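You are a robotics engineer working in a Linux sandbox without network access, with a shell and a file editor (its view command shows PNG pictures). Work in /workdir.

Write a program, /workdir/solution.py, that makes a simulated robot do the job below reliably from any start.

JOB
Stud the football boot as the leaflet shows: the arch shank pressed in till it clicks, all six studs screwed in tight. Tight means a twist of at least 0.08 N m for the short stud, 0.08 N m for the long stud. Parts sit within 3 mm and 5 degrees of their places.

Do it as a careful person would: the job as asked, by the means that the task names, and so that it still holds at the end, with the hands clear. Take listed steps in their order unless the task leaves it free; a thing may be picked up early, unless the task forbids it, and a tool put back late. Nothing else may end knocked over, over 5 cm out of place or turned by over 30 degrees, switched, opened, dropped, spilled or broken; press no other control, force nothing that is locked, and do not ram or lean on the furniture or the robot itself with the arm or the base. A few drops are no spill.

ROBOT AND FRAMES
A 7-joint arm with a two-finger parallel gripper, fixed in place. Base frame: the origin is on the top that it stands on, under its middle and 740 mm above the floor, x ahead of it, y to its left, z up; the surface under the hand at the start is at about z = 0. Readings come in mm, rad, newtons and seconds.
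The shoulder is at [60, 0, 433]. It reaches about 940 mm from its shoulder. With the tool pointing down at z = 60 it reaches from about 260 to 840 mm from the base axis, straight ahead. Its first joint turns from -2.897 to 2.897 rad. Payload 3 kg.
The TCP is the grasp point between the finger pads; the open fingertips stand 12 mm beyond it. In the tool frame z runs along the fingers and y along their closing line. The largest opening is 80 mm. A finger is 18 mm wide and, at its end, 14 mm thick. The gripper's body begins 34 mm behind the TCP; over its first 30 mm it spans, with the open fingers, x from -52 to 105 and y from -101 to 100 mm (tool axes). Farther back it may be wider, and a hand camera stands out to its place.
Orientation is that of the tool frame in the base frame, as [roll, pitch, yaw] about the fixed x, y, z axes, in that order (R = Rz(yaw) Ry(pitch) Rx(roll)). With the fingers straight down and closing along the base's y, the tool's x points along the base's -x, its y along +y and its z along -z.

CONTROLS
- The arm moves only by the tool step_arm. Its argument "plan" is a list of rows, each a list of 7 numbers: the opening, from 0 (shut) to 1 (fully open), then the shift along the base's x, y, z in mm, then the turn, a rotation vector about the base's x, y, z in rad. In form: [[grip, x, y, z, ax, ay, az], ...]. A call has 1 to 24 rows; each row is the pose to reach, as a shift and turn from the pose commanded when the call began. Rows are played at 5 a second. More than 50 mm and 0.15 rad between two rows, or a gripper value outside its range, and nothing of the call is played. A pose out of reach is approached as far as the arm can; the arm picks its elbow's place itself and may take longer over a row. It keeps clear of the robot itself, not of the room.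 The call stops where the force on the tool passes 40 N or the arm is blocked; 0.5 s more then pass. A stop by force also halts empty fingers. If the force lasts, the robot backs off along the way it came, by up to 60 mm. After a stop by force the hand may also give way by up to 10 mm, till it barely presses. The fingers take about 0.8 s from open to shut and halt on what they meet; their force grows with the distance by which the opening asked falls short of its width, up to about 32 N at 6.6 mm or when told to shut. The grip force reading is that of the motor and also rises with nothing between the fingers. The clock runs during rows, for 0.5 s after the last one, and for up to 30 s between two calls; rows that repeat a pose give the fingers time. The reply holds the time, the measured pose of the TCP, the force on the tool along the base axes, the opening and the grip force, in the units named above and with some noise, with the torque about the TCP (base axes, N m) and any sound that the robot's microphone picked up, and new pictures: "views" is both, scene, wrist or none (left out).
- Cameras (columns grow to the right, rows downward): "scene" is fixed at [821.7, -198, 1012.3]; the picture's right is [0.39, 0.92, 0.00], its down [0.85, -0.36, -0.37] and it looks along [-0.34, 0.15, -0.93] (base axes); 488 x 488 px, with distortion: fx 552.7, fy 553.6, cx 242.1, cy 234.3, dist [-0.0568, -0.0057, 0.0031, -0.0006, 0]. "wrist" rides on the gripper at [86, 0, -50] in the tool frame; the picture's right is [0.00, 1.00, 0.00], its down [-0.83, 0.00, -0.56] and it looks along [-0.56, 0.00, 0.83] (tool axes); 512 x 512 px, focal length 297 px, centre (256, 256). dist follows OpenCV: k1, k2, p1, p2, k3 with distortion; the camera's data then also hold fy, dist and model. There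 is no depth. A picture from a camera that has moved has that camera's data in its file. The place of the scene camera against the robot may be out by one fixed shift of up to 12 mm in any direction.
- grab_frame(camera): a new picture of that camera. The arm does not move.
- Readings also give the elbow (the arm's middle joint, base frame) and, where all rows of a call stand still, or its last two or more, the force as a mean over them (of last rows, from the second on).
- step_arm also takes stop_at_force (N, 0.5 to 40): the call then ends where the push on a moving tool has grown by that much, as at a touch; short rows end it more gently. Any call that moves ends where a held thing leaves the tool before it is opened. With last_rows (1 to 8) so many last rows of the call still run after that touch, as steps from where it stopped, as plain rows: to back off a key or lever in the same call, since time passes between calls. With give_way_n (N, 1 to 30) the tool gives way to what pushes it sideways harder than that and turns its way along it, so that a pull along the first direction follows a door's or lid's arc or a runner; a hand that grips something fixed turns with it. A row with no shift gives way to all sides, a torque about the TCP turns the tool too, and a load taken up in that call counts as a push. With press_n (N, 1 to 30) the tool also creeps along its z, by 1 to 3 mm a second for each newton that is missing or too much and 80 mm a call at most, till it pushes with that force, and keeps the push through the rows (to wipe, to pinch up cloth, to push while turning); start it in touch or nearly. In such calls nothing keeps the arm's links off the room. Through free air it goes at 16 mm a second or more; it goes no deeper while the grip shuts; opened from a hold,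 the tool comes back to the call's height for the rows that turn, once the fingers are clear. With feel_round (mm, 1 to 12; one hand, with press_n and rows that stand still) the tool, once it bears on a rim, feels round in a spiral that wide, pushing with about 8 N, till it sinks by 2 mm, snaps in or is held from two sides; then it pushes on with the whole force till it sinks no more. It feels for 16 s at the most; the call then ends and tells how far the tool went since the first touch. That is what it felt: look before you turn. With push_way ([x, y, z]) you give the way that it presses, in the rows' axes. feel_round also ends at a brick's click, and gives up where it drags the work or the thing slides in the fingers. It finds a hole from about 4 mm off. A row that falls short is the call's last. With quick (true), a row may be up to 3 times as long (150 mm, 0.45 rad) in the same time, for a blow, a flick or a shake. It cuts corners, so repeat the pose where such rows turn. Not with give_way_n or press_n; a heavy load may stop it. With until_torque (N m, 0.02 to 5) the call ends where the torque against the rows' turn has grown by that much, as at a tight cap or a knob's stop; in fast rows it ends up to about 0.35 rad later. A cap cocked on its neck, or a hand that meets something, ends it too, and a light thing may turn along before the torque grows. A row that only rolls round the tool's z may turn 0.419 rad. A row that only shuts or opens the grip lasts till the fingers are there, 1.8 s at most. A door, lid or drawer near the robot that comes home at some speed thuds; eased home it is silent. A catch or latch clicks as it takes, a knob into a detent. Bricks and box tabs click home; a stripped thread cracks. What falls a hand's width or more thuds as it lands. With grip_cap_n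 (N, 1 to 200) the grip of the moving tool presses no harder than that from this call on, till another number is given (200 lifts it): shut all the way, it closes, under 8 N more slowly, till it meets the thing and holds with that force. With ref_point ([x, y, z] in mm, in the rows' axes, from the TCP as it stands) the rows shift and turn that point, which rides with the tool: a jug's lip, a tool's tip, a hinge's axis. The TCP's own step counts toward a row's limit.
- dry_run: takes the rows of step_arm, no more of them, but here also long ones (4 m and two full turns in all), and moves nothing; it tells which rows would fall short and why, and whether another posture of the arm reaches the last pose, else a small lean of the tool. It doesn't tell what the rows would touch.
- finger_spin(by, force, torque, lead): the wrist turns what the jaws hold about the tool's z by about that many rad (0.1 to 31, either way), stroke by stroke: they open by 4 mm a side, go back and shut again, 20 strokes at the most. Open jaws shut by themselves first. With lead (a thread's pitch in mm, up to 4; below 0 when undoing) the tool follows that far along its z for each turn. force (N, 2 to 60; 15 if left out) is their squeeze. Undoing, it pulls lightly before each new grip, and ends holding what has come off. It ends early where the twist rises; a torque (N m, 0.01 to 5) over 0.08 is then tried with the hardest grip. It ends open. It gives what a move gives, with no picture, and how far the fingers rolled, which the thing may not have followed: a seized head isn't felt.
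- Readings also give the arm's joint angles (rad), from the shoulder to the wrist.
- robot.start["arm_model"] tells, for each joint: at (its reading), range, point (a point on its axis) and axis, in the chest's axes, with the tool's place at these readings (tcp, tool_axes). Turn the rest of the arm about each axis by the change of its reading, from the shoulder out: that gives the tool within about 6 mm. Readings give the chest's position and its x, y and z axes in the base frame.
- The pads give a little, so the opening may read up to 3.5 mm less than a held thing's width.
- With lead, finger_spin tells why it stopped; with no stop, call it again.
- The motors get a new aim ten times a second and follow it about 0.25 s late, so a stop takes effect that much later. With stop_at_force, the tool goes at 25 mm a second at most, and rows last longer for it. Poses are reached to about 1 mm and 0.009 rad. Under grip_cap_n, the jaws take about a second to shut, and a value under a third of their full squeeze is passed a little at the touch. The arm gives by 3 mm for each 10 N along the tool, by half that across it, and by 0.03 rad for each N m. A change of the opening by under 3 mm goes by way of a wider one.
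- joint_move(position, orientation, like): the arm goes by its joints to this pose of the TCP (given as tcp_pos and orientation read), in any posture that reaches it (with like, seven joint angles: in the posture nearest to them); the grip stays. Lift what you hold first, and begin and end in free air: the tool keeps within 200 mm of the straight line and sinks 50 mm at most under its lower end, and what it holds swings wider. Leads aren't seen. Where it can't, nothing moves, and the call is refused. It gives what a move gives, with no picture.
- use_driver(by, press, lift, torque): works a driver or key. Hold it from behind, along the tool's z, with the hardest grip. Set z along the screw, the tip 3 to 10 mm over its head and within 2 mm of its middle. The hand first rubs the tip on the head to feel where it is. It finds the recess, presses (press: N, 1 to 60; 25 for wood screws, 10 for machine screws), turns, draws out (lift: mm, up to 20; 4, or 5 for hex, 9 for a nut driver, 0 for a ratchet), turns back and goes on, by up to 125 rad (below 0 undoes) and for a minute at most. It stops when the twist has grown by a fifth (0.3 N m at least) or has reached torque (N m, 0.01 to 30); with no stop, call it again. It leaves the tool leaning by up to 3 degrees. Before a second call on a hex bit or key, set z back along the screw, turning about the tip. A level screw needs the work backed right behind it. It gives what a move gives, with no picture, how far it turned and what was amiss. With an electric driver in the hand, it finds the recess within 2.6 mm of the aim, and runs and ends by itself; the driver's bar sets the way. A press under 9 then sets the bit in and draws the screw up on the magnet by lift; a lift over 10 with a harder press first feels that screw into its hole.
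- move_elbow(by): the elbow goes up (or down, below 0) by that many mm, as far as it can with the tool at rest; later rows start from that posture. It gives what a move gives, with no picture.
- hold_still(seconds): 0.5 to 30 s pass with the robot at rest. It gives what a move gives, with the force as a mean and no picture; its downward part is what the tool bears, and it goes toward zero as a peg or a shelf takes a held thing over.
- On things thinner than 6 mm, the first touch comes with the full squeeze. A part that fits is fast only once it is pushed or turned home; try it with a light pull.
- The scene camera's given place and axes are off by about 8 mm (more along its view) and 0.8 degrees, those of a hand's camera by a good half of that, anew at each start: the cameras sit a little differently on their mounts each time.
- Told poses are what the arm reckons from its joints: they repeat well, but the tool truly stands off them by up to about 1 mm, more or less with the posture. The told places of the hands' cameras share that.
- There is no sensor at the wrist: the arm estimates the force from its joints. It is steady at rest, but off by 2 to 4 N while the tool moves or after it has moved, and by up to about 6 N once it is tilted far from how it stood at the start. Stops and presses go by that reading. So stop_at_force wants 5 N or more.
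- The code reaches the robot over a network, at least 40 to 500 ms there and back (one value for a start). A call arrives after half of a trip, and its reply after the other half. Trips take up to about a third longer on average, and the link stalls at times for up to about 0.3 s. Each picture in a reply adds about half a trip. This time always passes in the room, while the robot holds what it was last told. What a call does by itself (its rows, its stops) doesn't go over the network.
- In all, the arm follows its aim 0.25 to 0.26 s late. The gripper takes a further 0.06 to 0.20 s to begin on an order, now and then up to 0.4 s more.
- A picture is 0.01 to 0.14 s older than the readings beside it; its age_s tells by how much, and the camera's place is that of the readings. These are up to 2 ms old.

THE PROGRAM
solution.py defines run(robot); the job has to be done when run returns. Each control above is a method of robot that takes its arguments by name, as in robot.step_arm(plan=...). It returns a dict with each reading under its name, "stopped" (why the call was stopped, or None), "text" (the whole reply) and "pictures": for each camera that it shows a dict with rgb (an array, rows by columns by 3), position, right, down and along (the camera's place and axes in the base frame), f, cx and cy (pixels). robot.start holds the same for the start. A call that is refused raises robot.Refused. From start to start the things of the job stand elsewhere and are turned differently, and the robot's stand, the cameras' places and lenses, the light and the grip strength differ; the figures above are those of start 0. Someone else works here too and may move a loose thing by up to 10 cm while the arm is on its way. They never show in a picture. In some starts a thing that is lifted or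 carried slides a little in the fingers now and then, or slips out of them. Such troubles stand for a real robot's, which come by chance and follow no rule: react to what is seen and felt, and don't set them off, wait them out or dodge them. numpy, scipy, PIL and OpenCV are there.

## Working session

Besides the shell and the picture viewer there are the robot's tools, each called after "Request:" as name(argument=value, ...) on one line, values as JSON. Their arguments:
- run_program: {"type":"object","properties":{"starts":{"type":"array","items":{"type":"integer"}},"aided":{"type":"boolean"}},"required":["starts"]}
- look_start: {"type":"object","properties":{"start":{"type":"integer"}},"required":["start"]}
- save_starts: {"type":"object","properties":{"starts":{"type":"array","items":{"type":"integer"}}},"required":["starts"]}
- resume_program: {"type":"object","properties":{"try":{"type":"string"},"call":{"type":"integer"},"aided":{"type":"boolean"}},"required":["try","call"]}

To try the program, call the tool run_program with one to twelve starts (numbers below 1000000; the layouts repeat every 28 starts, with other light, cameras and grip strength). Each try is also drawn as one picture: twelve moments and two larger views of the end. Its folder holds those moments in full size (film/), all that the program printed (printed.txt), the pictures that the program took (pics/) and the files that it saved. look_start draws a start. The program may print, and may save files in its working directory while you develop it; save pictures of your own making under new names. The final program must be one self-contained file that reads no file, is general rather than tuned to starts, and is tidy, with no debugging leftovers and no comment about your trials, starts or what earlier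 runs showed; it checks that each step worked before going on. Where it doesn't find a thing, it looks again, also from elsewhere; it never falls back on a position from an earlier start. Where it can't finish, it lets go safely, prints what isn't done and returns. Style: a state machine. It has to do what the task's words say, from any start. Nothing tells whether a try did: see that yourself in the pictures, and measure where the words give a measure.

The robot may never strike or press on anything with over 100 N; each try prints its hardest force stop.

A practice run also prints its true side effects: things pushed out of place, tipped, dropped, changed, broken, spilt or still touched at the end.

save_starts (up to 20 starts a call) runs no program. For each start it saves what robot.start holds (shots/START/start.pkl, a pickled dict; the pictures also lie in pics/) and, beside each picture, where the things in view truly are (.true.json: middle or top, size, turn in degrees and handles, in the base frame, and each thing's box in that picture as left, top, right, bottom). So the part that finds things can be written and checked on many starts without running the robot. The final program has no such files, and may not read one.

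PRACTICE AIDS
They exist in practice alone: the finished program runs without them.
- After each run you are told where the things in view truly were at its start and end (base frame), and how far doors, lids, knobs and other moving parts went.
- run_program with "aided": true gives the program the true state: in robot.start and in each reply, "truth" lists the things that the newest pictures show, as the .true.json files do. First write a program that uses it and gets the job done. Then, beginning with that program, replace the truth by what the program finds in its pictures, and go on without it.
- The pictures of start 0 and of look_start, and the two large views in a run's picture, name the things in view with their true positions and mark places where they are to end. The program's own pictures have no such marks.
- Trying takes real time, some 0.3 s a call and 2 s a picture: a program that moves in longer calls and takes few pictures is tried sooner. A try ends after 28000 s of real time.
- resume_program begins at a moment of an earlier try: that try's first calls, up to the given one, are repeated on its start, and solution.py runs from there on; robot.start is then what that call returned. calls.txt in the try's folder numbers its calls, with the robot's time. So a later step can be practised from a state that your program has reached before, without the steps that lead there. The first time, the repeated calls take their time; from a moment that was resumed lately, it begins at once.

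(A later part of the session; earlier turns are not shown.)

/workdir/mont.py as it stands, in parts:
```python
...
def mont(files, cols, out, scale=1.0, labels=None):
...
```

View /workdir/tmp/a.png

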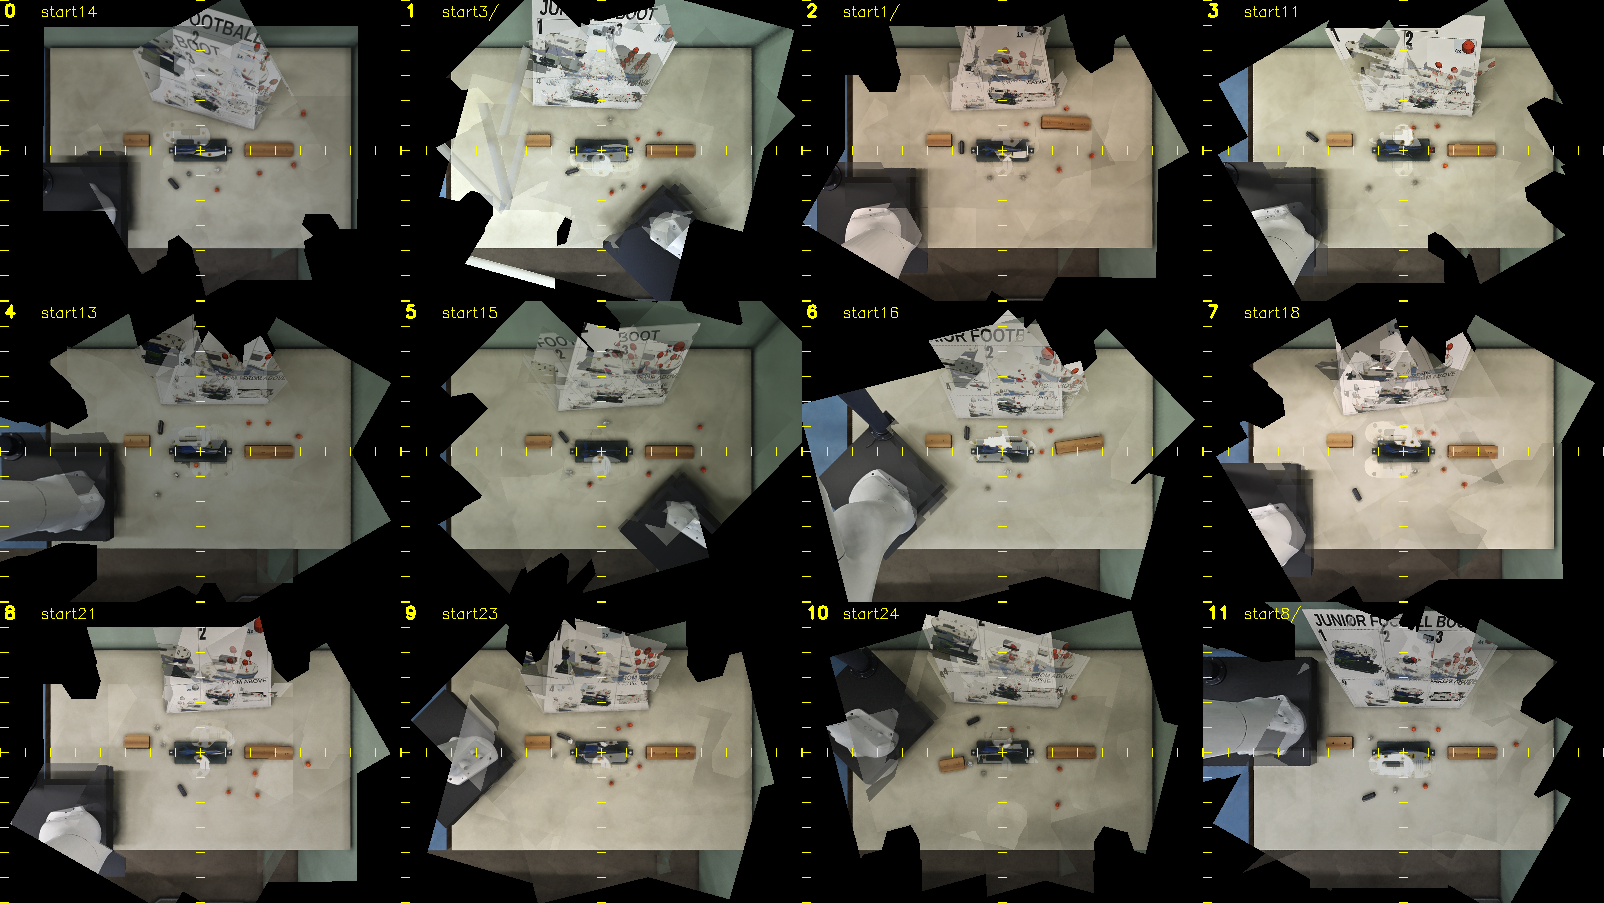

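View /workdir/tmp/b.png

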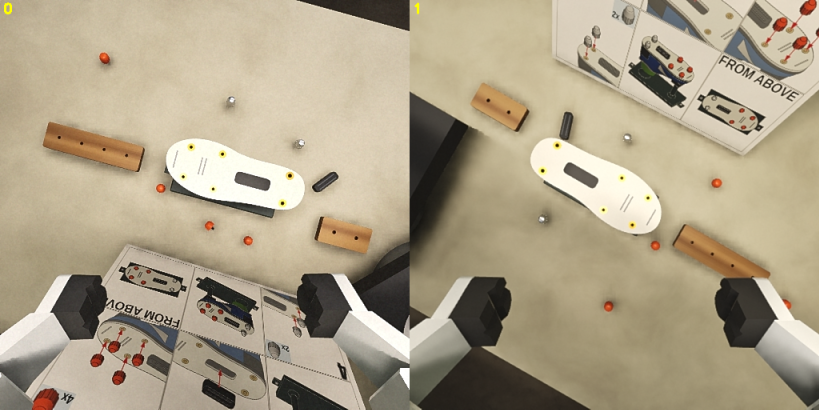

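```bash
cd /workdir && ls && cat src/10_geometry.py src/20_arm.py
```

```text
ba0.py
dev.py
e1.py
e2.py
e3.py
explib.py
geo0.py
kin.py
mont.py
pics
runs
scn.py
shots
solution.py
src
start0
t1.py
t_arm.py
tmp
"""Stud a football boot: press the arch shank in, then screw in the short and the long studs.

Lengths are in mm and angles in rad. A tool pose is a TCP position and a matrix of the tool's axes.
"""
from dataclasses import dataclass, field

import cv2
import numpy as np
from scipy.optimize import least_squares
from scipy.spatial.transform import Rotation

UP = np.array([0.0, 0.0, 1.0])
FULL_OPENING = 80.0


class Trouble(Exception):
    """A step did not work out."""


# --------------------------------------------------------------------------------------------------
# Geometry
# --------------------------------------------------------------------------------------------------

def norm(v):
    return np.linalg.norm(v, axis=-1)


def unit(v):
    return v / np.maximum(norm(v), 1e-9)[..., None]


def turn(vector):
    """The matrix of a rotation vector (or of a stack of them)."""
    return Rotation.from_rotvec(vector).as_matrix()


def turn_between(start, end):
    """The rotation vector, in base axes, that takes one set of axes to another."""
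    return Rotation.from_matrix(end @ np.swapaxes(start, -1, -2)).as_rotvec()


def about_z(angle):
    return turn(np.multiply.outer(angle, UP))


def about_y(angle):
    return turn(np.multiply.outer(angle, [0.0, 1.0, 0.0]))


def apply(axes, vector):
    return np.einsum("...ij,...j->...i", axes, vector)


def apply_back(axes, vector):
    return np.einsum("...ji,...j->...i", axes, vector)


def heading(vector):
    return np.arctan2(vector[..., 1], vector[..., 0])


def combinations(*choices):
    return [a.ravel() for a in np.meshgrid(*choices, indexing="ij")]


def tool_axes(yaw, lean=0.0):
    """Fingers down with a level closing line; a positive lean raises the camera's side."""
    return about_z(yaw) @ np.diag([-1.0, 1.0, -1.0]) @ about_y(lean)


@dataclass
class Boxes:
    """Oriented boxes, each grown all round by its radius."""
    centre: np.ndarray
    axes: np.ndarray
    half: np.ndarray
    radius: np.ndarray

    @staticmethod
    def of(*spans):
        """From rows of (x0, x1, y0, y1, z0, z1, radius)."""
        spans = np.array(spans, float).reshape(-1, 7)
        low, high = spans[:, 0:6:2], spans[:, 1:6:2]
        return Boxes((low + high) / 2, np.tile(np.eye(3), (len(spans), 1, 1)), (high - low) / 2, spans[:, 6])

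    def placed(self, origin, axes):
        """Moved to a pose; a stack of poses gives a stack of sets."""
        origin, axes = np.asarray(origin, float)[..., None, :], axes[..., None, :, :]
        return Boxes(origin + apply(axes, self.centre), axes @ self.axes, self.half, self.radius)

    def grown(self, by):
        return Boxes(self.centre, self.axes, self.half, self.radius + by)

    def corners(self):
        signs = np.stack(combinations([-1, 1], [-1, 1], [-1, 1]), -1)
        reach = (self.half + self.radius[:, None])[:, None] * signs
        return self.centre[:, None] + apply(self.axes[:, None], reach)

    def __add__(self, other):
        return Boxes(np.concatenate([self.centre, other.centre], -2), np.concatenate([self.axes, other.axes], -3),
                     np.concatenate([self.half, other.half]), np.concatenate([self.radius, other.radius]))

    def distance(self, points):
        """From each point to each box."""
        local = apply_back(self.axes, points[..., None, :] - self.centre)
        return norm(np.maximum(np.abs(local) - self.half, 0)) - self.radius

    def hide(self, eye, points):
        """Whether a box lies between the eye and each point."""
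        hidden = np.zeros(np.broadcast_shapes(eye.shape, points.shape)[:-1], bool)
        for centre, axes, half in zip(self.centre, self.axes, self.half + self.radius[:, None]):
            start, way = (eye - centre) @ axes, (points - eye) @ axes + 1e-9
            first, second = (-half - start) / way, (half - start) / way
            enter, leave = np.minimum(first, second).max(-1), np.maximum(first, second).min(-1)
            hidden |= (enter < leave) & (leave > 0) & (enter < 1)
        return hidden


def clearance(movers, fixed, cap=40.0):
    """For each set in a stack of box sets: its least gap to the fixed boxes, by separating axes."""
    gaps = np.full(len(movers.centre), cap)
    bound = norm(movers.half) + movers.radius
    n, a, b = np.nonzero(fixed.distance(movers.centre) - bound[:, None] < cap)
    axes_a, half_a, half_b = movers.axes[n, a], movers.half[a], fixed.half[b]
    axes_b = np.swapaxes(axes_a, 1, 2) @ fixed.axes[b]
    offset = apply_back(axes_a, fixed.centre[b] - movers.centre[n, a])
    on_b = offset
    for _ in range(3):
        on_a = np.clip(on_b, -half_a, half_a)
        on_b = offset + apply(axes_b, np.clip(apply_back(axes_b, on_a - offset), -half_b, half_b))
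    faces_a, faces_b = np.broadcast_to(np.eye(3), axes_b.shape), np.swapaxes(axes_b, 1, 2)
    edges = np.cross(faces_a[:, :, None], faces_b[:, None]).reshape(-1, 9, 3)
    ways = unit(np.concatenate([faces_a, faces_b, edges, (on_b - on_a)[:, None]], 1))
    apart = np.abs(apply(ways, offset)) - apply(np.abs(ways), half_a) - apply(np.abs(ways @ axes_b), half_b)
    apart = np.where(norm(ways) > 0.5, apart, -np.inf).max(1)
    np.minimum.at(gaps, n, apart - movers.radius[a] - fixed.radius[b])
    return gaps


# --------------------------------------------------------------------------------------------------
# The arm: its shape, its kinematics and its moves
# --------------------------------------------------------------------------------------------------

CAMERA_PLACE = np.array([86.0, 0.0, -50.0])
CAMERA_LOOK = np.array([-0.5623, 0.0, 0.8269])
HAND = Boxes.of(
    (-24, 24, -101, 100, -64, -34, 2),
    (-32, 32, -104, 101, -105, -64, 2),
    (-52, -24, -22, 22, -77, -40, 2),
    (-26, 26, -104, 101, -142, -105, 4),
    (-34, 34, -34, 34, -160, -115, 14),
) + Boxes.of((-12, 12, -13, 13, -22, 0, 2)).placed(CAMERA_PLACE, about_y(-0.597)) \
  + Boxes.of((0, 62, -5, 5, -5, 5, 2)).placed([28, 0, -88], about_y(-0.38))
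# Per link: the joint whose point the boxes are measured from, with all joints at zero.
LINKS = {
    2: (3, Boxes.of((-40, 0, -55, 55, -60, 40, 75))),
    4: (4, Boxes.of((-17, 17, 75, 95, -150, 17, 47), (-10, 10, -10, 65, -260, -190, 57))),
    5: (4, Boxes.of((-92, 8, -16, 16, -42, 12, 50))),
}
STAND = Boxes.of((-203, 145, -131, 218, 68, 100, 0), (-30, 30, -30, 30, -50, 0, 88))
COLUMN = Boxes.of((0, 60, -10, 10, 100, 200, 95), (60, 60, 0, 0, 200, 433, 135))


def hand_boxes(opening):
    inner = opening / 2
    return HAND + Boxes.of(
        (-9, 9, inner, inner + 14, -7, 12, 0), (-10.5, 10.5, inner, inner + 26, -34, -7, 1),
        (-9, 9, -inner - 14, -inner, -7, 12, 0), (-10.5, 10.5, -inner - 26, -inner, -34, -7, 1))


class Kinematics:
    """The arm's model, worked for whole stacks of postures at once."""
    LIMIT_MARGIN = 0.04

    def __init__(self, start):
        model, chest = start["arm_model"], np.array(start["chest position"], float)
        low, high = np.array(model["range"]).T
        self.low, self.high = low + self.LIMIT_MARGIN, high - self.LIMIT_MARGIN
        self.point, self.axis = np.array(model["point"]) + chest, unit(np.array(model["axis"], float))
        self.tcp = np.array(model["tcp"]) + chest
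        self.tool = Rotation.from_matrix(np.array(model["tool_axes"]).T).as_matrix()
        zero = -np.array([model["at"]])
        (self.tcp,), (self.tool,), (self.point,), (self.axis,) = self.forward(zero)
        self.shoulder = self.point[0]

    def frames(self, q):
        """The motion of each link away from the zero posture, as (shift, axes)."""
        shift, axes, frames = np.zeros((len(q), 3)), np.eye(3), []
        for point, axis, angle in zip(self.point, self.axis, q.T[:, :, None, None]):
            skew = np.cross(np.eye(3), axis)
            pivot = axes @ point + shift
            axes = axes @ (np.eye(3) + np.sin(angle) * skew + (1 - np.cos(angle)) * (skew @ skew))
            shift = pivot - axes @ point
            frames.append((shift, axes))
        return frames

    def forward(self, q):
        """The TCP, the tool's axes, and each joint's point and axis."""
        frames = self.frames(q)
        points = np.stack([axes @ p + shift for p, (shift, axes) in zip(self.point, frames)], 1)
        ways = np.stack([axes @ a for a, (_, axes) in zip(self.axis, frames)], 1)
        shift, axes = frames[-1]
        return axes @ self.tcp + shift, axes @ self.tool, points, ways

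    def link_boxes(self, q):
        frames = self.frames(q)
        sets = [boxes.placed(frames[link][1] @ self.point[joint] + frames[link][0], frames[link][1])
                for link, (joint, boxes) in LINKS.items()]
        return sum(sets[1:], sets[0])

    def strain(self, q):
        """How awkward a posture is (near a limit, elbow swung out), and the slope of that."""
        under, over = np.maximum(self.low + 0.4 - q, 0), np.maximum(q - self.high + 0.4, 0)
        swing = q * [0, 0, 0.25, 0, 0.1, 0, 0]
        return (4 * (under ** 2 + over ** 2) + swing * q).sum(-1), 8 * (over - under) + 2 * swing

    def solve(self, place, axes, q, rounds=45, relax=0.15):
        """Postures for poses, from the given ones on; and which of them get there."""
        q = np.clip(q, self.low, self.high)
        for i in range(rounds + 1):
            tcp, tool, points, ways = self.forward(q)
            error = np.concatenate([(place - tcp) / 300, turn_between(tool, axes)], -1)
            if i == rounds:
                return q, (norm(error[:, :3]) < 0.001) & (norm(error[:, 3:]) < 0.003)
            jacobian = np.concatenate([np.cross(ways, tcp[:, None] - points) / 300, ways], -1)
            drift = -self.strain(q)[1] * (relax if i < rounds - 10 else 0)
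            free = np.ones_like(q)
            for _ in range(2):
                columns = jacobian * free[..., None]
                normal = np.swapaxes(columns, 1, 2) @ columns + (1e-4 + 0.02 * norm(error)[:, None, None]) * np.eye(6)
                wanted = error - apply_back(columns, drift)
                step = drift * free + apply(columns, np.linalg.solve(normal, wanted[..., None])[..., 0])
                free = free * ~((q <= self.low) & (step < 0) | (q >= self.high) & (step > 0))
            q = np.clip(q + step * np.minimum(1, 0.5 / np.maximum(norm(step), 1e-9))[:, None], self.low, self.high)

    def postures(self, places, axes):
        """Several postures for each pose, as the pose's index and the joint angles."""
        swing, roll = combinations([0.0, -0.9, 0.9], [0.0, -1.9, 1.9])
        index = np.repeat(np.arange(len(places)), len(swing))
        places, axes = places[index], axes[index]
        seed = np.zeros((len(index), 7))
        seed[:, 2], seed[:, 4] = np.resize(swing, len(index)), np.resize(roll, len(index))
        seed[:, 0] = heading(places - 200 * axes[:, :, 2] - self.shoulder) - 0.8 * seed[:, 2]
        seed[:, [1, 3, 5]] = 0.4, 2.2, 0.6
        left = np.swapaxes(self.forward(seed)[1], 1, 2) @ axes
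        spin = np.arctan2(left[:, 1, 0] - left[:, 0, 1], left[:, 0, 0] + left[:, 1, 1])
        middle = (self.low[6] + self.high[6]) / 2
        seed[:, 6] = middle + (spin - middle + np.pi) % (2 * np.pi) - np.pi
        q, good = self.solve(places, axes, seed)
        good &= q[:, 3] > 0.55
        return index[good], q[good]

    def room(self, q, opening, obstacles, cap=40.0):
        """The least gap between the arm and the obstacles."""
        hand = hand_boxes(opening).placed(*self.forward(q)[:2])
        return np.minimum(clearance(hand + self.link_boxes(q), obstacles, cap), clearance(hand, COLUMN, cap))


class Arm:
    """The robot's controls in terms of absolute poses, with the latest readings."""
    TRAVEL_GAP = 22.0

    def __init__(self, robot):
        self.robot, self.reply = robot, robot.start
        self.model = Kinematics(robot.start)
        self.grip = 1.0
        self.random = np.random.default_rng(0)

    @property
    def place(self):
        return np.array(self.reply["tcp_pos"], float)

    @property
    def axes(self):
        return Rotation.from_euler("xyz", self.reply["orientation"]).as_matrix()

    @property
    def q(self):
        return np.array(self.reply["joint angles"], float)

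    @property
    def opening(self):
        return self.reply["gripper_width"]

    def call(self, control, **arguments):
        try:
            self.reply = getattr(self.robot, control)(**arguments)
        except self.robot.Refused as refusal:
            raise Trouble(f"{control} was refused: {refusal}") from None
        return self.reply

    def rows(self, shifts, **options):
        return self.call("step_arm", plan=[[self.grip, *map(float, shift)] for shift in shifts], **options)

    def set_opening(self, opening):
        self.grip = float(opening) / FULL_OPENING
        self.rows(np.zeros((1, 6)))

    def shift_to(self, place, axes=None):
        return np.concatenate([place - self.place, turn_between(self.axes, self.axes if axes is None else axes)])

    def slide(self, place, axes=None, step=12.0, rest=0, **options):
        """Go straight to a pose, by so many mm a row."""
        shift = self.shift_to(place, axes)
        count = int(np.clip(np.ceil(max(norm(shift[:3]) / step, norm(shift[3:]) / 0.1)), 1, 24 - rest))
        shares = np.minimum(np.arange(1, count + rest + 1) / count, 1)
        return self.rows(np.outer(shares, shift), **options)

    def settle(self, place, axes, within=0.35):
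        """Work off what is left between the tool and a pose in free air."""
        for _ in range(4):
            if self.slide(place, axes, rest=2)["stopped"]:
                raise Trouble(f"the arm was stopped: {self.reply['stopped']}")
            if norm(place - self.place) < within:
                return
        if norm(place - self.place) > 1.5:
            raise Trouble("the arm does not get to its aim")

    def leg_is_free(self, start, end, obstacles):
        """Whether a straight line in joint space keeps its distance, which may be less near its ends."""
        count = int(np.ceil(np.abs(end - start) @ [70, 70, 50, 50, 25, 30, 12])) + 2
        q = np.linspace(start, end, count)
        room = self.model.room(q, self.opening, obstacles, self.TRAVEL_GAP)
        tcp = self.model.forward(q)[0]
        gone = np.concatenate([[0], np.cumsum(norm(np.diff(tcp, axis=0)) + 30 * norm(np.diff(q, axis=0)))])
        wanted = np.minimum(room[0] - 2 + 0.08 * gone, room[-1] - 2 + 0.08 * (gone[-1] - gone))
        return bool(np.all(room >= np.minimum(wanted, self.TRAVEL_GAP - 3)))

    def stopovers(self, q, obstacles):
        """Postures that are reached straight from this one by drawing back and up."""
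        tcp, tool = self.model.forward(q[None])[:2]
        back, up = combinations([0, 40, 90], [0, 40, 90, 160, 240])
        places = tcp - np.outer(back, tool[0, :, 2]) + np.outer(up, UP)
        raised, _ = self.model.solve(places, tool, np.tile(q, (len(places), 1)), rounds=15, relax=0)
        raised = raised[1:][self.model.room(raised[1:], self.opening, obstacles) >= self.TRAVEL_GAP]
        return [q] + [r for r in raised if self.leg_is_free(q, r, obstacles)]

    def route(self, goal, obstacles):
        """A short chain of postures from here to the goal."""
        start = self.q
        if self.leg_is_free(start, goal, obstacles):
            return [goal]
        pairs = [(a, b) for b in self.stopovers(goal, obstacles) for a in self.stopovers(start, obstacles)]
        pairs.sort(key=lambda pair: norm(pair[0] - start) + norm(pair[1] - goal))
        for a, b in pairs[1:80]:
            if self.leg_is_free(a, b, obstacles):
                return [q for q in (a, b) if q is not start and q is not goal] + [goal]
        for attempt in range(300):
            a, b = pairs[self.random.integers(len(pairs))]
            via = a + (b - a) * self.random.uniform(0.2, 0.8) + self.random.normal(0, 0.15 + attempt / 400, 7)
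            via = np.clip(via - [0, 0.3, 0, 0, 0, 0, 0], self.model.low, self.model.high)
            if self.model.room(via[None], self.opening, obstacles)[0] >= self.TRAVEL_GAP \
                    and self.leg_is_free(a, via, obstacles) and self.leg_is_free(via, b, obstacles):
                return [q for q in (a, via, b) if q is not start and q is not goal] + [goal]
        raise Trouble("there is no free way for the arm")

    def travel(self, goal, obstacles):
        """Go to a posture round the obstacles, in legs short enough to be run as planned."""
        start = self.q
        for end in self.route(goal, obstacles):
            count = int(np.ceil(np.max(np.abs(end - start) / [0.9, 0.7, 0.9, 0.9, 1.3, 1.0, 2.0]))) or 1
            for q in np.linspace(start, end, count + 1)[1:]:
                (place,), (axes,) = self.model.forward(q[None])[:2]
                self.call("joint_move", position=place.tolist(), like=q.tolist(),
                          orientation=Rotation.from_matrix(axes).as_euler("xyz").tolist())
                if self.reply["stopped"] or np.abs(self.q - q).max() > 0.25:
                    raise Trouble(f"the arm did not get where it was sent: {self.reply['stopped']}")
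            start = end
```

```bash
cd /workdir && cat src/30_things.py src/40_camera.py e3.py dev.py mont.py
```

```text
# --------------------------------------------------------------------------------------------------
# The things of the job, each in its own frame
# --------------------------------------------------------------------------------------------------

TABLE = Boxes.of((-2000, 2000, -2000, 2000, -100, 0, 0))
ANYTHING_UNSEEN = Boxes.of((-2000, 2000, -2000, 2000, -100, 270, 0))

# The boot: the origin is in the middle of the sole's face, x points to the toe.
SOLE_HEIGHT = 128.3
SOCKETS = np.array([[-78.5, -21.35, 0], [-78.5, 20.95, 0], [26.0, -26.2, 0], [26.0, 27.0, 0],
                    [73.15, -24.2, 0], [73.15, 21.05, 0]])
RING_RADIUS = 5.7
SLOT = np.array([-27.2, 0.95, 0.0])
BOOT = Boxes.of(
    (-94, 0, -32, 34, -122, 0, 1), (-106, -94, -21, 21, -80, 0, 1),
    (0, 78, -41, 42, -60, 0, 1), (78, 94, -35, 32, -35, 0, 1), (94, 106, -24, 20, -25, 0, 1),
    (0, 94, -16, 16, -122, -35, 1),
    (-105, 105, -46, 46, -130, -118, 0), (-125, 125, -12, 12, -130, -121.5, 0))

# The leaflet: the origin is in the middle of its lower edge, y points to its back.
LEAFLET_WIDTH, LEAFLET_LENGTH, LEAFLET_SLOPE = 424.0, 302.0, np.radians(61.5)
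LEAFLET = Boxes.of((-212, 212, 0, LEAFLET_LENGTH, -6, 0, 4)).placed([0, 0, 0], turn([LEAFLET_SLOPE, 0, 0])) \
    + Boxes.of((-212, 212, 75, 185, 0, 130, 0), (-212, 212, 125, 165, 0, 230, 0))


@dataclass
class Pose:
    """Where a thing stands that keeps level."""
    origin: np.ndarray
    yaw: float

    def point(self, local):
        return self.origin + np.asarray(local, float) @ about_z(self.yaw).T

    def local(self, point):
        return (point - self.origin) @ about_z(self.yaw)

    def boxes(self, shape):
        return shape.placed(self.origin, about_z(self.yaw))


# --------------------------------------------------------------------------------------------------
# Seeing: pictures, the boot and the camera's mount
# --------------------------------------------------------------------------------------------------

class Picture:
    """A picture of the hand's camera. Its mount is the shared correction of the told camera pose."""

    def __init__(self, data, mount, hand):
        self.rgb = data["rgb"].astype(np.float32)
        self.told_eye = np.array(data["position"], float)
        self.told_axes = np.array([data["right"], data["down"], data["along"]], float).T
        self.focal, self.centre = data["f"], np.array([data["cx"], data["cy"]]) - 0.5
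        self.mount, self.hand = mount, hand

    @property
    def eye(self):
        return self.told_eye + self.told_axes @ self.mount[:3]

    @property
    def axes(self):
        return self.told_axes @ turn(self.mount[3:])

    def project(self, points):
        seen = (points - self.eye) @ self.axes
        return self.centre + self.focal * seen[..., :2] / np.maximum(seen[..., 2:], 1e-3)

    def on_level(self, pixels, height):
        """Where the rays through these pixels meet a level plane."""
        flat = (np.asarray(pixels, float) - self.centre) / self.focal
        rays = np.concatenate([flat, np.ones_like(flat[..., :1])], -1) @ self.axes.T
        return self.eye + rays * (height - self.eye[2]) / np.minimum(rays[..., 2:], -1e-3)

    def shows(self, points, blockers=None, border=2):
        pixels = self.project(points)
        inside = np.all((pixels >= border) & (pixels <= np.array(self.rgb.shape[1::-1]) - 1 - border), -1)
        blockers = self.hand if blockers is None else self.hand + blockers
        inside[inside] = ~blockers.hide(self.eye, points[inside])
        return inside

    def sample(self, points, image=None):
        return sample(self.rgb if image is None else image, self.project(points))


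def sample(image, pixels):
    """An image's values at any array of pixel coordinates."""
    flat = np.clip(pixels, -10, 2000).reshape(-1, 2).astype(np.float32)
    grid = np.resize(flat, (-(-len(flat) // 1000), 1000, 2))
    values = cv2.remap(image, grid, None, cv2.INTER_LINEAR, borderMode=cv2.BORDER_REPLICATE)
    return values.reshape(-1, *image.shape[2:])[:len(flat)].reshape(pixels.shape[:-1] + image.shape[2:])


def level_grid(centre, reach, step):
    """A level square or rectangle of points, laid out like an image."""
    xs, ys = (np.arange(-r, r + step / 2, step) for r in np.broadcast_to(reach, 2))
    return centre + np.stack(np.broadcast_arrays(xs[None], ys[:, None], 0.0), -1)


def disc(radius):
    size = 2 * int(radius) + 1
    return cv2.getStructuringElement(cv2.MORPH_ELLIPSE, (size, size))


def blur(image, sigma):
    return cv2.GaussianBlur(image, (0, 0), sigma)


def find_boot(picture):
    """The boot's pose from the pattern of dark rings and the slot on its pale sole, or None."""
    grid = level_grid(picture.on_level(picture.centre, SOLE_HEIGHT), 350, 1.0)
    blue = blur(picture.sample(grid)[..., 2], 0.7)
    pale = cv2.morphologyEx(blue, cv2.MORPH_CLOSE, disc(11))
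    dark = (blue < 0.62 * pale) & (pale > 50)
    _, _, stats, centres = cv2.connectedComponentsWithStats(dark.astype(np.uint8))
    sides = stats[:, 2:4]
    round_ones = (sides.min(1) >= 8) & (sides.max(1) <= 16) & (stats[:, 4] > 0.55 * sides.prod(1))
    rings = grid[0, 0] + np.pad(centres[round_ones], ((0, 0), (0, 1)))
    best, least = None, np.inf
    for a, b in ((0, 5), (1, 4), (0, 3), (1, 2)):
        span = SOCKETS[b] - SOCKETS[a]
        for i, j in zip(*np.nonzero(np.abs(norm(rings[None] - rings[:, None]) / norm(span) - 1) < 0.07)):
            yaw = heading(rings[j] - rings[i]) - heading(span)
            boot = Pose((rings[i] + rings[j] - about_z(yaw) @ (SOCKETS[a] + SOCKETS[b])) / 2, yaw)
            misses = np.sort(norm(boot.point(SOCKETS)[:, None] - rings).min(1))
            slot, beside = picture.sample(boot.point(SLOT + np.array([[0, 0, 0], [0, 20, 0]])))[:, 2]
            if misses[4] < 6 and slot < 0.6 * beside and np.minimum(misses, 8).sum() < least:
                best, least = boot, np.minimum(misses, 8).sum()
    return best


def ring_pixel(picture, guess, reach):
    """The pixel of the middle of a socket's ring that lies within reach of a guess, or None."""
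    step = 0.25
    grid = level_grid(guess, RING_RADIUS + reach + 3, step)
    if not picture.shows(grid[::8, ::8]).all():
        return None
    blue = picture.sample(grid)[..., 2]
    pale = cv2.morphologyEx(blur(blue, 3), cv2.MORPH_CLOSE, disc(8 / step))
    outlines, _ = cv2.findContours((blue < 0.62 * pale).astype(np.uint8), cv2.RETR_EXTERNAL, cv2.CHAIN_APPROX_NONE)
    for outline in outlines:
        moments = cv2.moments(outline)
        if abs(np.sqrt(moments["m00"] / np.pi) * step - RING_RADIUS) < 0.8:
            middle = np.array([moments["m10"], moments["m01"]]) / moments["m00"]
            if norm(outline[:, 0] - middle).std() * step < 0.35:
                return picture.project(grid[0, 0] + step * np.append(middle, 0))
    return None


def calibrate(pictures, boot, mount):
    """Fit the boot's pose and the camera's mount (in place) to the sockets; also counts the sightings."""
    for reach in (11, 4):
        sightings = [(picture, socket, ring_pixel(picture, boot.point(socket), reach))
                     for picture in pictures for socket in SOCKETS]
        sightings = [s for s in sightings if s[2] is not None]

        def misses(values):
            mount[:] = values[4:]
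            pose = Pose(values[:3], values[3])
            seen = [picture.project(pose.point(socket)) - pixel for picture, socket, pixel in sightings]
            return np.concatenate(seen + [mount / [20, 20, 20, 0.04, 0.04, 0.04], [(values[2] - SOLE_HEIGHT) / 5]])

        fit = least_squares(misses, np.concatenate([boot.origin, [boot.yaw], mount]), loss="soft_l1", f_scale=0.4,
                            x_scale=[1, 1, 1, 0.01, 1, 1, 1, 0.004, 0.004, 0.004])
        left = norm(misses(fit.x)[:-7].reshape(-1, 2))
        boot = Pose(fit.x[:3], fit.x[3])
    return boot, int(np.sum(left < 0.8))


import pickle, time, builtins
_f=open('notes.txt','w')
def print(*a): builtins.print(*a,file=_f,flush=True)
np.set_printoptions(precision=2, suppress=True, linewidth=160)
class C:
    def __init__(s, robot):
        s.robot = robot; s.arm = Arm(robot); s.mount = np.zeros(6); s.log = []; s.truth = {}
    def snap(s, name, **k):
        o = s.robot.grab_frame(camera='wrist'); a = s.arm
        for t in o.get('truth') or []: s.truth[tuple(t['centre'])] = t
        s.log.append(dict(name=name, pic=o['pictures']['wrist'], p=a.place, R=a.axes, q=a.q, w=a.opening, truth=o.get('truth'), **k))
        return Picture(o['pictures']['wrist'], s.mount, hand_boxes(a.opening).grown(4).placed(a.place, a.axes)) if False else Picture(o['pictures']['wrist'], s.mount, Boxes(*[getattr(hand_boxes(a.opening), f)[-4:] for f in ('centre','axes','half','radius')]).grown(4).placed(a.place, a.axes))
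    def look(s, name, target, dists, leans, obstacles, cost=lambda yaw, lean, d: 0 * yaw, blockers=None, yaws=np.arange(0, 360, 30), **k):
        yaw, lean, d = combinations(np.radians(yaws), np.radians(leans), dists)
        A = tool_axes(yaw, lean); eye = target - d[:, None] * (A @ CAMERA_LOOK); P = eye - A @ CAMERA_PLACE
        ok = clearance(hand_boxes(80).placed(P, A), obstacles) > 24
        if blockers is not None: ok &= ~blockers.hide(eye, np.array(target, float))
        keep = np.nonzero(ok)[0]
        if not len(keep): print('no view', name); return None
        i, q = s.arm.model.postures(P[keep], A[keep]); i = keep[i]
        ok = s.arm.model.room(q, 80, obstacles) > 24
        i, q = i[ok], q[ok]
        c = cost(yaw, lean, d)[i] + s.arm.model.strain(q)[0] + 0.15 * norm(q - s.arm.q)
        for j in np.argsort(c)[:4]:
            try:
                t = time.time(); s.arm.travel(q[j], obstacles)
                print(name, 'yaw %.0f lean %.0f d %.0f' % (np.degrees(yaw[i[j]]), np.degrees(lean[i[j]]), d[i[j]]), q[j], 'dq', np.abs(s.arm.q - q[j]).max().round(3), 'clock', s.arm.reply['clock'], 'real %.1f' % (time.time() - t))
                s.yaw = yaw[i[j]]
                return s.snap(name, **k)
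            except Trouble as e: print('TROUBLE', name, e, s.arm.q, q[j])
        print('no view', name)
def run(robot):
    c = C(robot)
    try: collect(c, robot)
    finally: pickle.dump(dict(log=c.log, truth=list(c.truth.values()), start=robot.start, boot=(c.boot.origin, c.boot.yaw), mount=c.mount), open('log.pkl', 'wb'))
def collect(c, robot):
    sc = robot.start['pictures']['scene']
    aim = sc['position'] + sc['along'] * (100 - sc['position'][2]) / sc['along'][2]
    print('aim', aim); aim[2] = 0
    az = heading(aim); pics = []
    for da in (0, 0.7, -0.7, 1.4, -1.4):
        pic = c.look('find', about_z(az + da) @ [480, 0, 0], [480], [34], ANYTHING_UNSEEN)
        boot = find_boot(pic)
        if boot: break
    c.boot = boot; pics.append(pic); print('boot', boot)
    for x, y in ((-260, -150), (0, -170), (260, -150), (260, 130), (0, 130), (-260, 130)):
        t = boot.point([x, y, 0]); t[2] = 0
        pic = c.look('survey', t, [430, 470, 540], [34, 20, 8], ANYTHING_UNSEEN, cost=lambda yaw, lean, d: 3 * np.abs(lean - 0.6) + d / 200)
        if pic: pics.append(pic)
    boot, n = calibrate(pics, boot, c.mount); print('boot', boot, n, c.mount[:3], c.mount[3:] * 1000)
    world = TABLE + STAND + boot.boxes(BOOT); tall = STAND + boot.boxes(BOOT)
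    for t in c.truth.values():
        if t['name'] == 'leaflet':
            yaw = np.radians(t['yaw']); b = Pose(np.array(t['centre']) * [1, 1, 0] + about_z(yaw) @ [0, -93, 0], yaw).boxes(LEAFLET); world = world + b; tall = tall + b
    world = world + Boxes.of((-2000, 2000, -2000, 2000, -100, 20, 0))
    y0 = heading(boot.origin)
    for dy, lean, d in ((0, 0, 200), (1.6, 10, 190), (3.1, 0, 200), (-1.6, 10, 190), (0, 34, 190)):
        pic = c.look('calib', boot.origin, [d, d + 40], [lean], world, cost=lambda yaw, lean, d: 3 * (1 - np.cos(yaw - y0 - dy)) + d / 100)
        if pic: pics.append(pic)
    boot, n = calibrate(pics, boot, c.mount); print('boot', boot, n, c.mount[:3], c.mount[3:] * 1000); c.boot = boot
    for t in list(c.truth.values()):
        if 'stud' in t['name'] and (t['tilt'] or 'long' in t['name'] or np.random.rand() < 0.3) or 'shank' in t['name']:
            P = np.array(t['centre']) + np.random.normal(0, 2, 3); used = []
            for k in range(3):
                cost = lambda yaw, lean, d: d / 40 + 3 * np.abs(lean - (0.45 if k == 2 else -0.15)) + sum(3 * np.maximum(np.cos(yaw - u), -0.2) for u in used)
                if c.look('close', P, [130, 160, 200, 250, 300], [-15, 0, 15, 30], world, cost=cost, blockers=tall.grown(8), part=t): used.append(c.yaw)
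import pickle, glob, time, sys
from mont import mont
for f in sorted(glob.glob('/workdir/src/*.py')): exec(compile(open(f).read(), f, 'exec'))
np.set_printoptions(precision=2, suppress=True, linewidth=170)
def fingers(w): return Boxes(*[getattr(hand_boxes(w), f)[-4:] for f in ('centre','axes','half','radius')])
def load(path):
    D=pickle.load(open(path,'rb')); D['boot']=Pose(*D['boot'])
    for l in D['log']:
        hand = hand_in_view(l['w']) if 'hand_in_view' in globals() else fingers(l['w']).grown(4)
        l['P']=Picture(l['pic'],D['mount'],hand.placed(l['p'],l['R'])); del l['pic']
    return D
def tri(obs):
    A=np.zeros((3,3));b=np.zeros(3)
    for P,uv in obs:
        d=unit(P.axes@np.r_[(np.array(uv)-P.centre)/P.focal,1]); M=np.eye(3)-np.outer(d,d);A+=M;b+=M@P.eye
    return np.linalg.solve(A,b)
import sys, cv2, numpy as np
def mont(files, cols, out, scale=1.0, labels=None):
    ims=[cv2.imread(f) if isinstance(f,str) else f for f in files]
    h=max(i.shape[0] for i in ims); w=max(i.shape[1] for i in ims)
    rows=(len(ims)+cols-1)//cols
    M=np.zeros((rows*h,cols*w,3),np.uint8)
    for k,i in enumerate(ims):
        i=i.copy()
        cv2.putText(i,str(labels[k]) if labels else str(k),(4,16),cv2.FONT_HERSHEY_SIMPLEX,0.55,(0,255,255),2)
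        M[(k//cols)*h:(k//cols)*h+i.shape[0],(k%cols)*w:(k%cols)*w+i.shape[1]]=i
    if scale!=1: M=cv2.resize(M,None,fx=scale,fy=scale,interpolation=cv2.INTER_AREA if scale<1 else cv2.INTER_CUBIC)
    cv2.imwrite(out,M)
```

```bash
cd /workdir && ls runs runs/009_start2 runs/009_start2/pics | head -80 && python3 -c "
from mont import mont
mont(['shots/%d/pics/000_scene.png'%i if __import__('os').path.exists('shots/%d/pics/000_scene.png'%i) else __import__('glob').glob('shots/%d/**/*scene*.png'%i,recursive=True)[0] for i in range(28)],7,'tmp/scenes.png',0.55)
"; ls shots/0 shots/0/*
```

```text
runs:
002_start1
005_start0
006_start0
007_start0
008_start14
008_start3
009_start1
009_start11
009_start12
009_start13
009_start15
009_start16
009_start18
009_start2
009_start21
009_start23
009_start24
009_start8

runs/009_start2:
calls.txt
film
film.png
notes.txt
pics
printed.txt
solution.py

runs/009_start2/pics:
000_scene.json
000_scene.png
000_wrist.json
000_wrist.png
003_wrist.json
003_wrist.png
shots/0/start.pkl

shots/0:
pics
start.pkl

shots/0/pics:
000_scene.json
000_scene.png
000_scene.true.json
000_wrist.json
000_wrist.png
000_wrist.true.json
```

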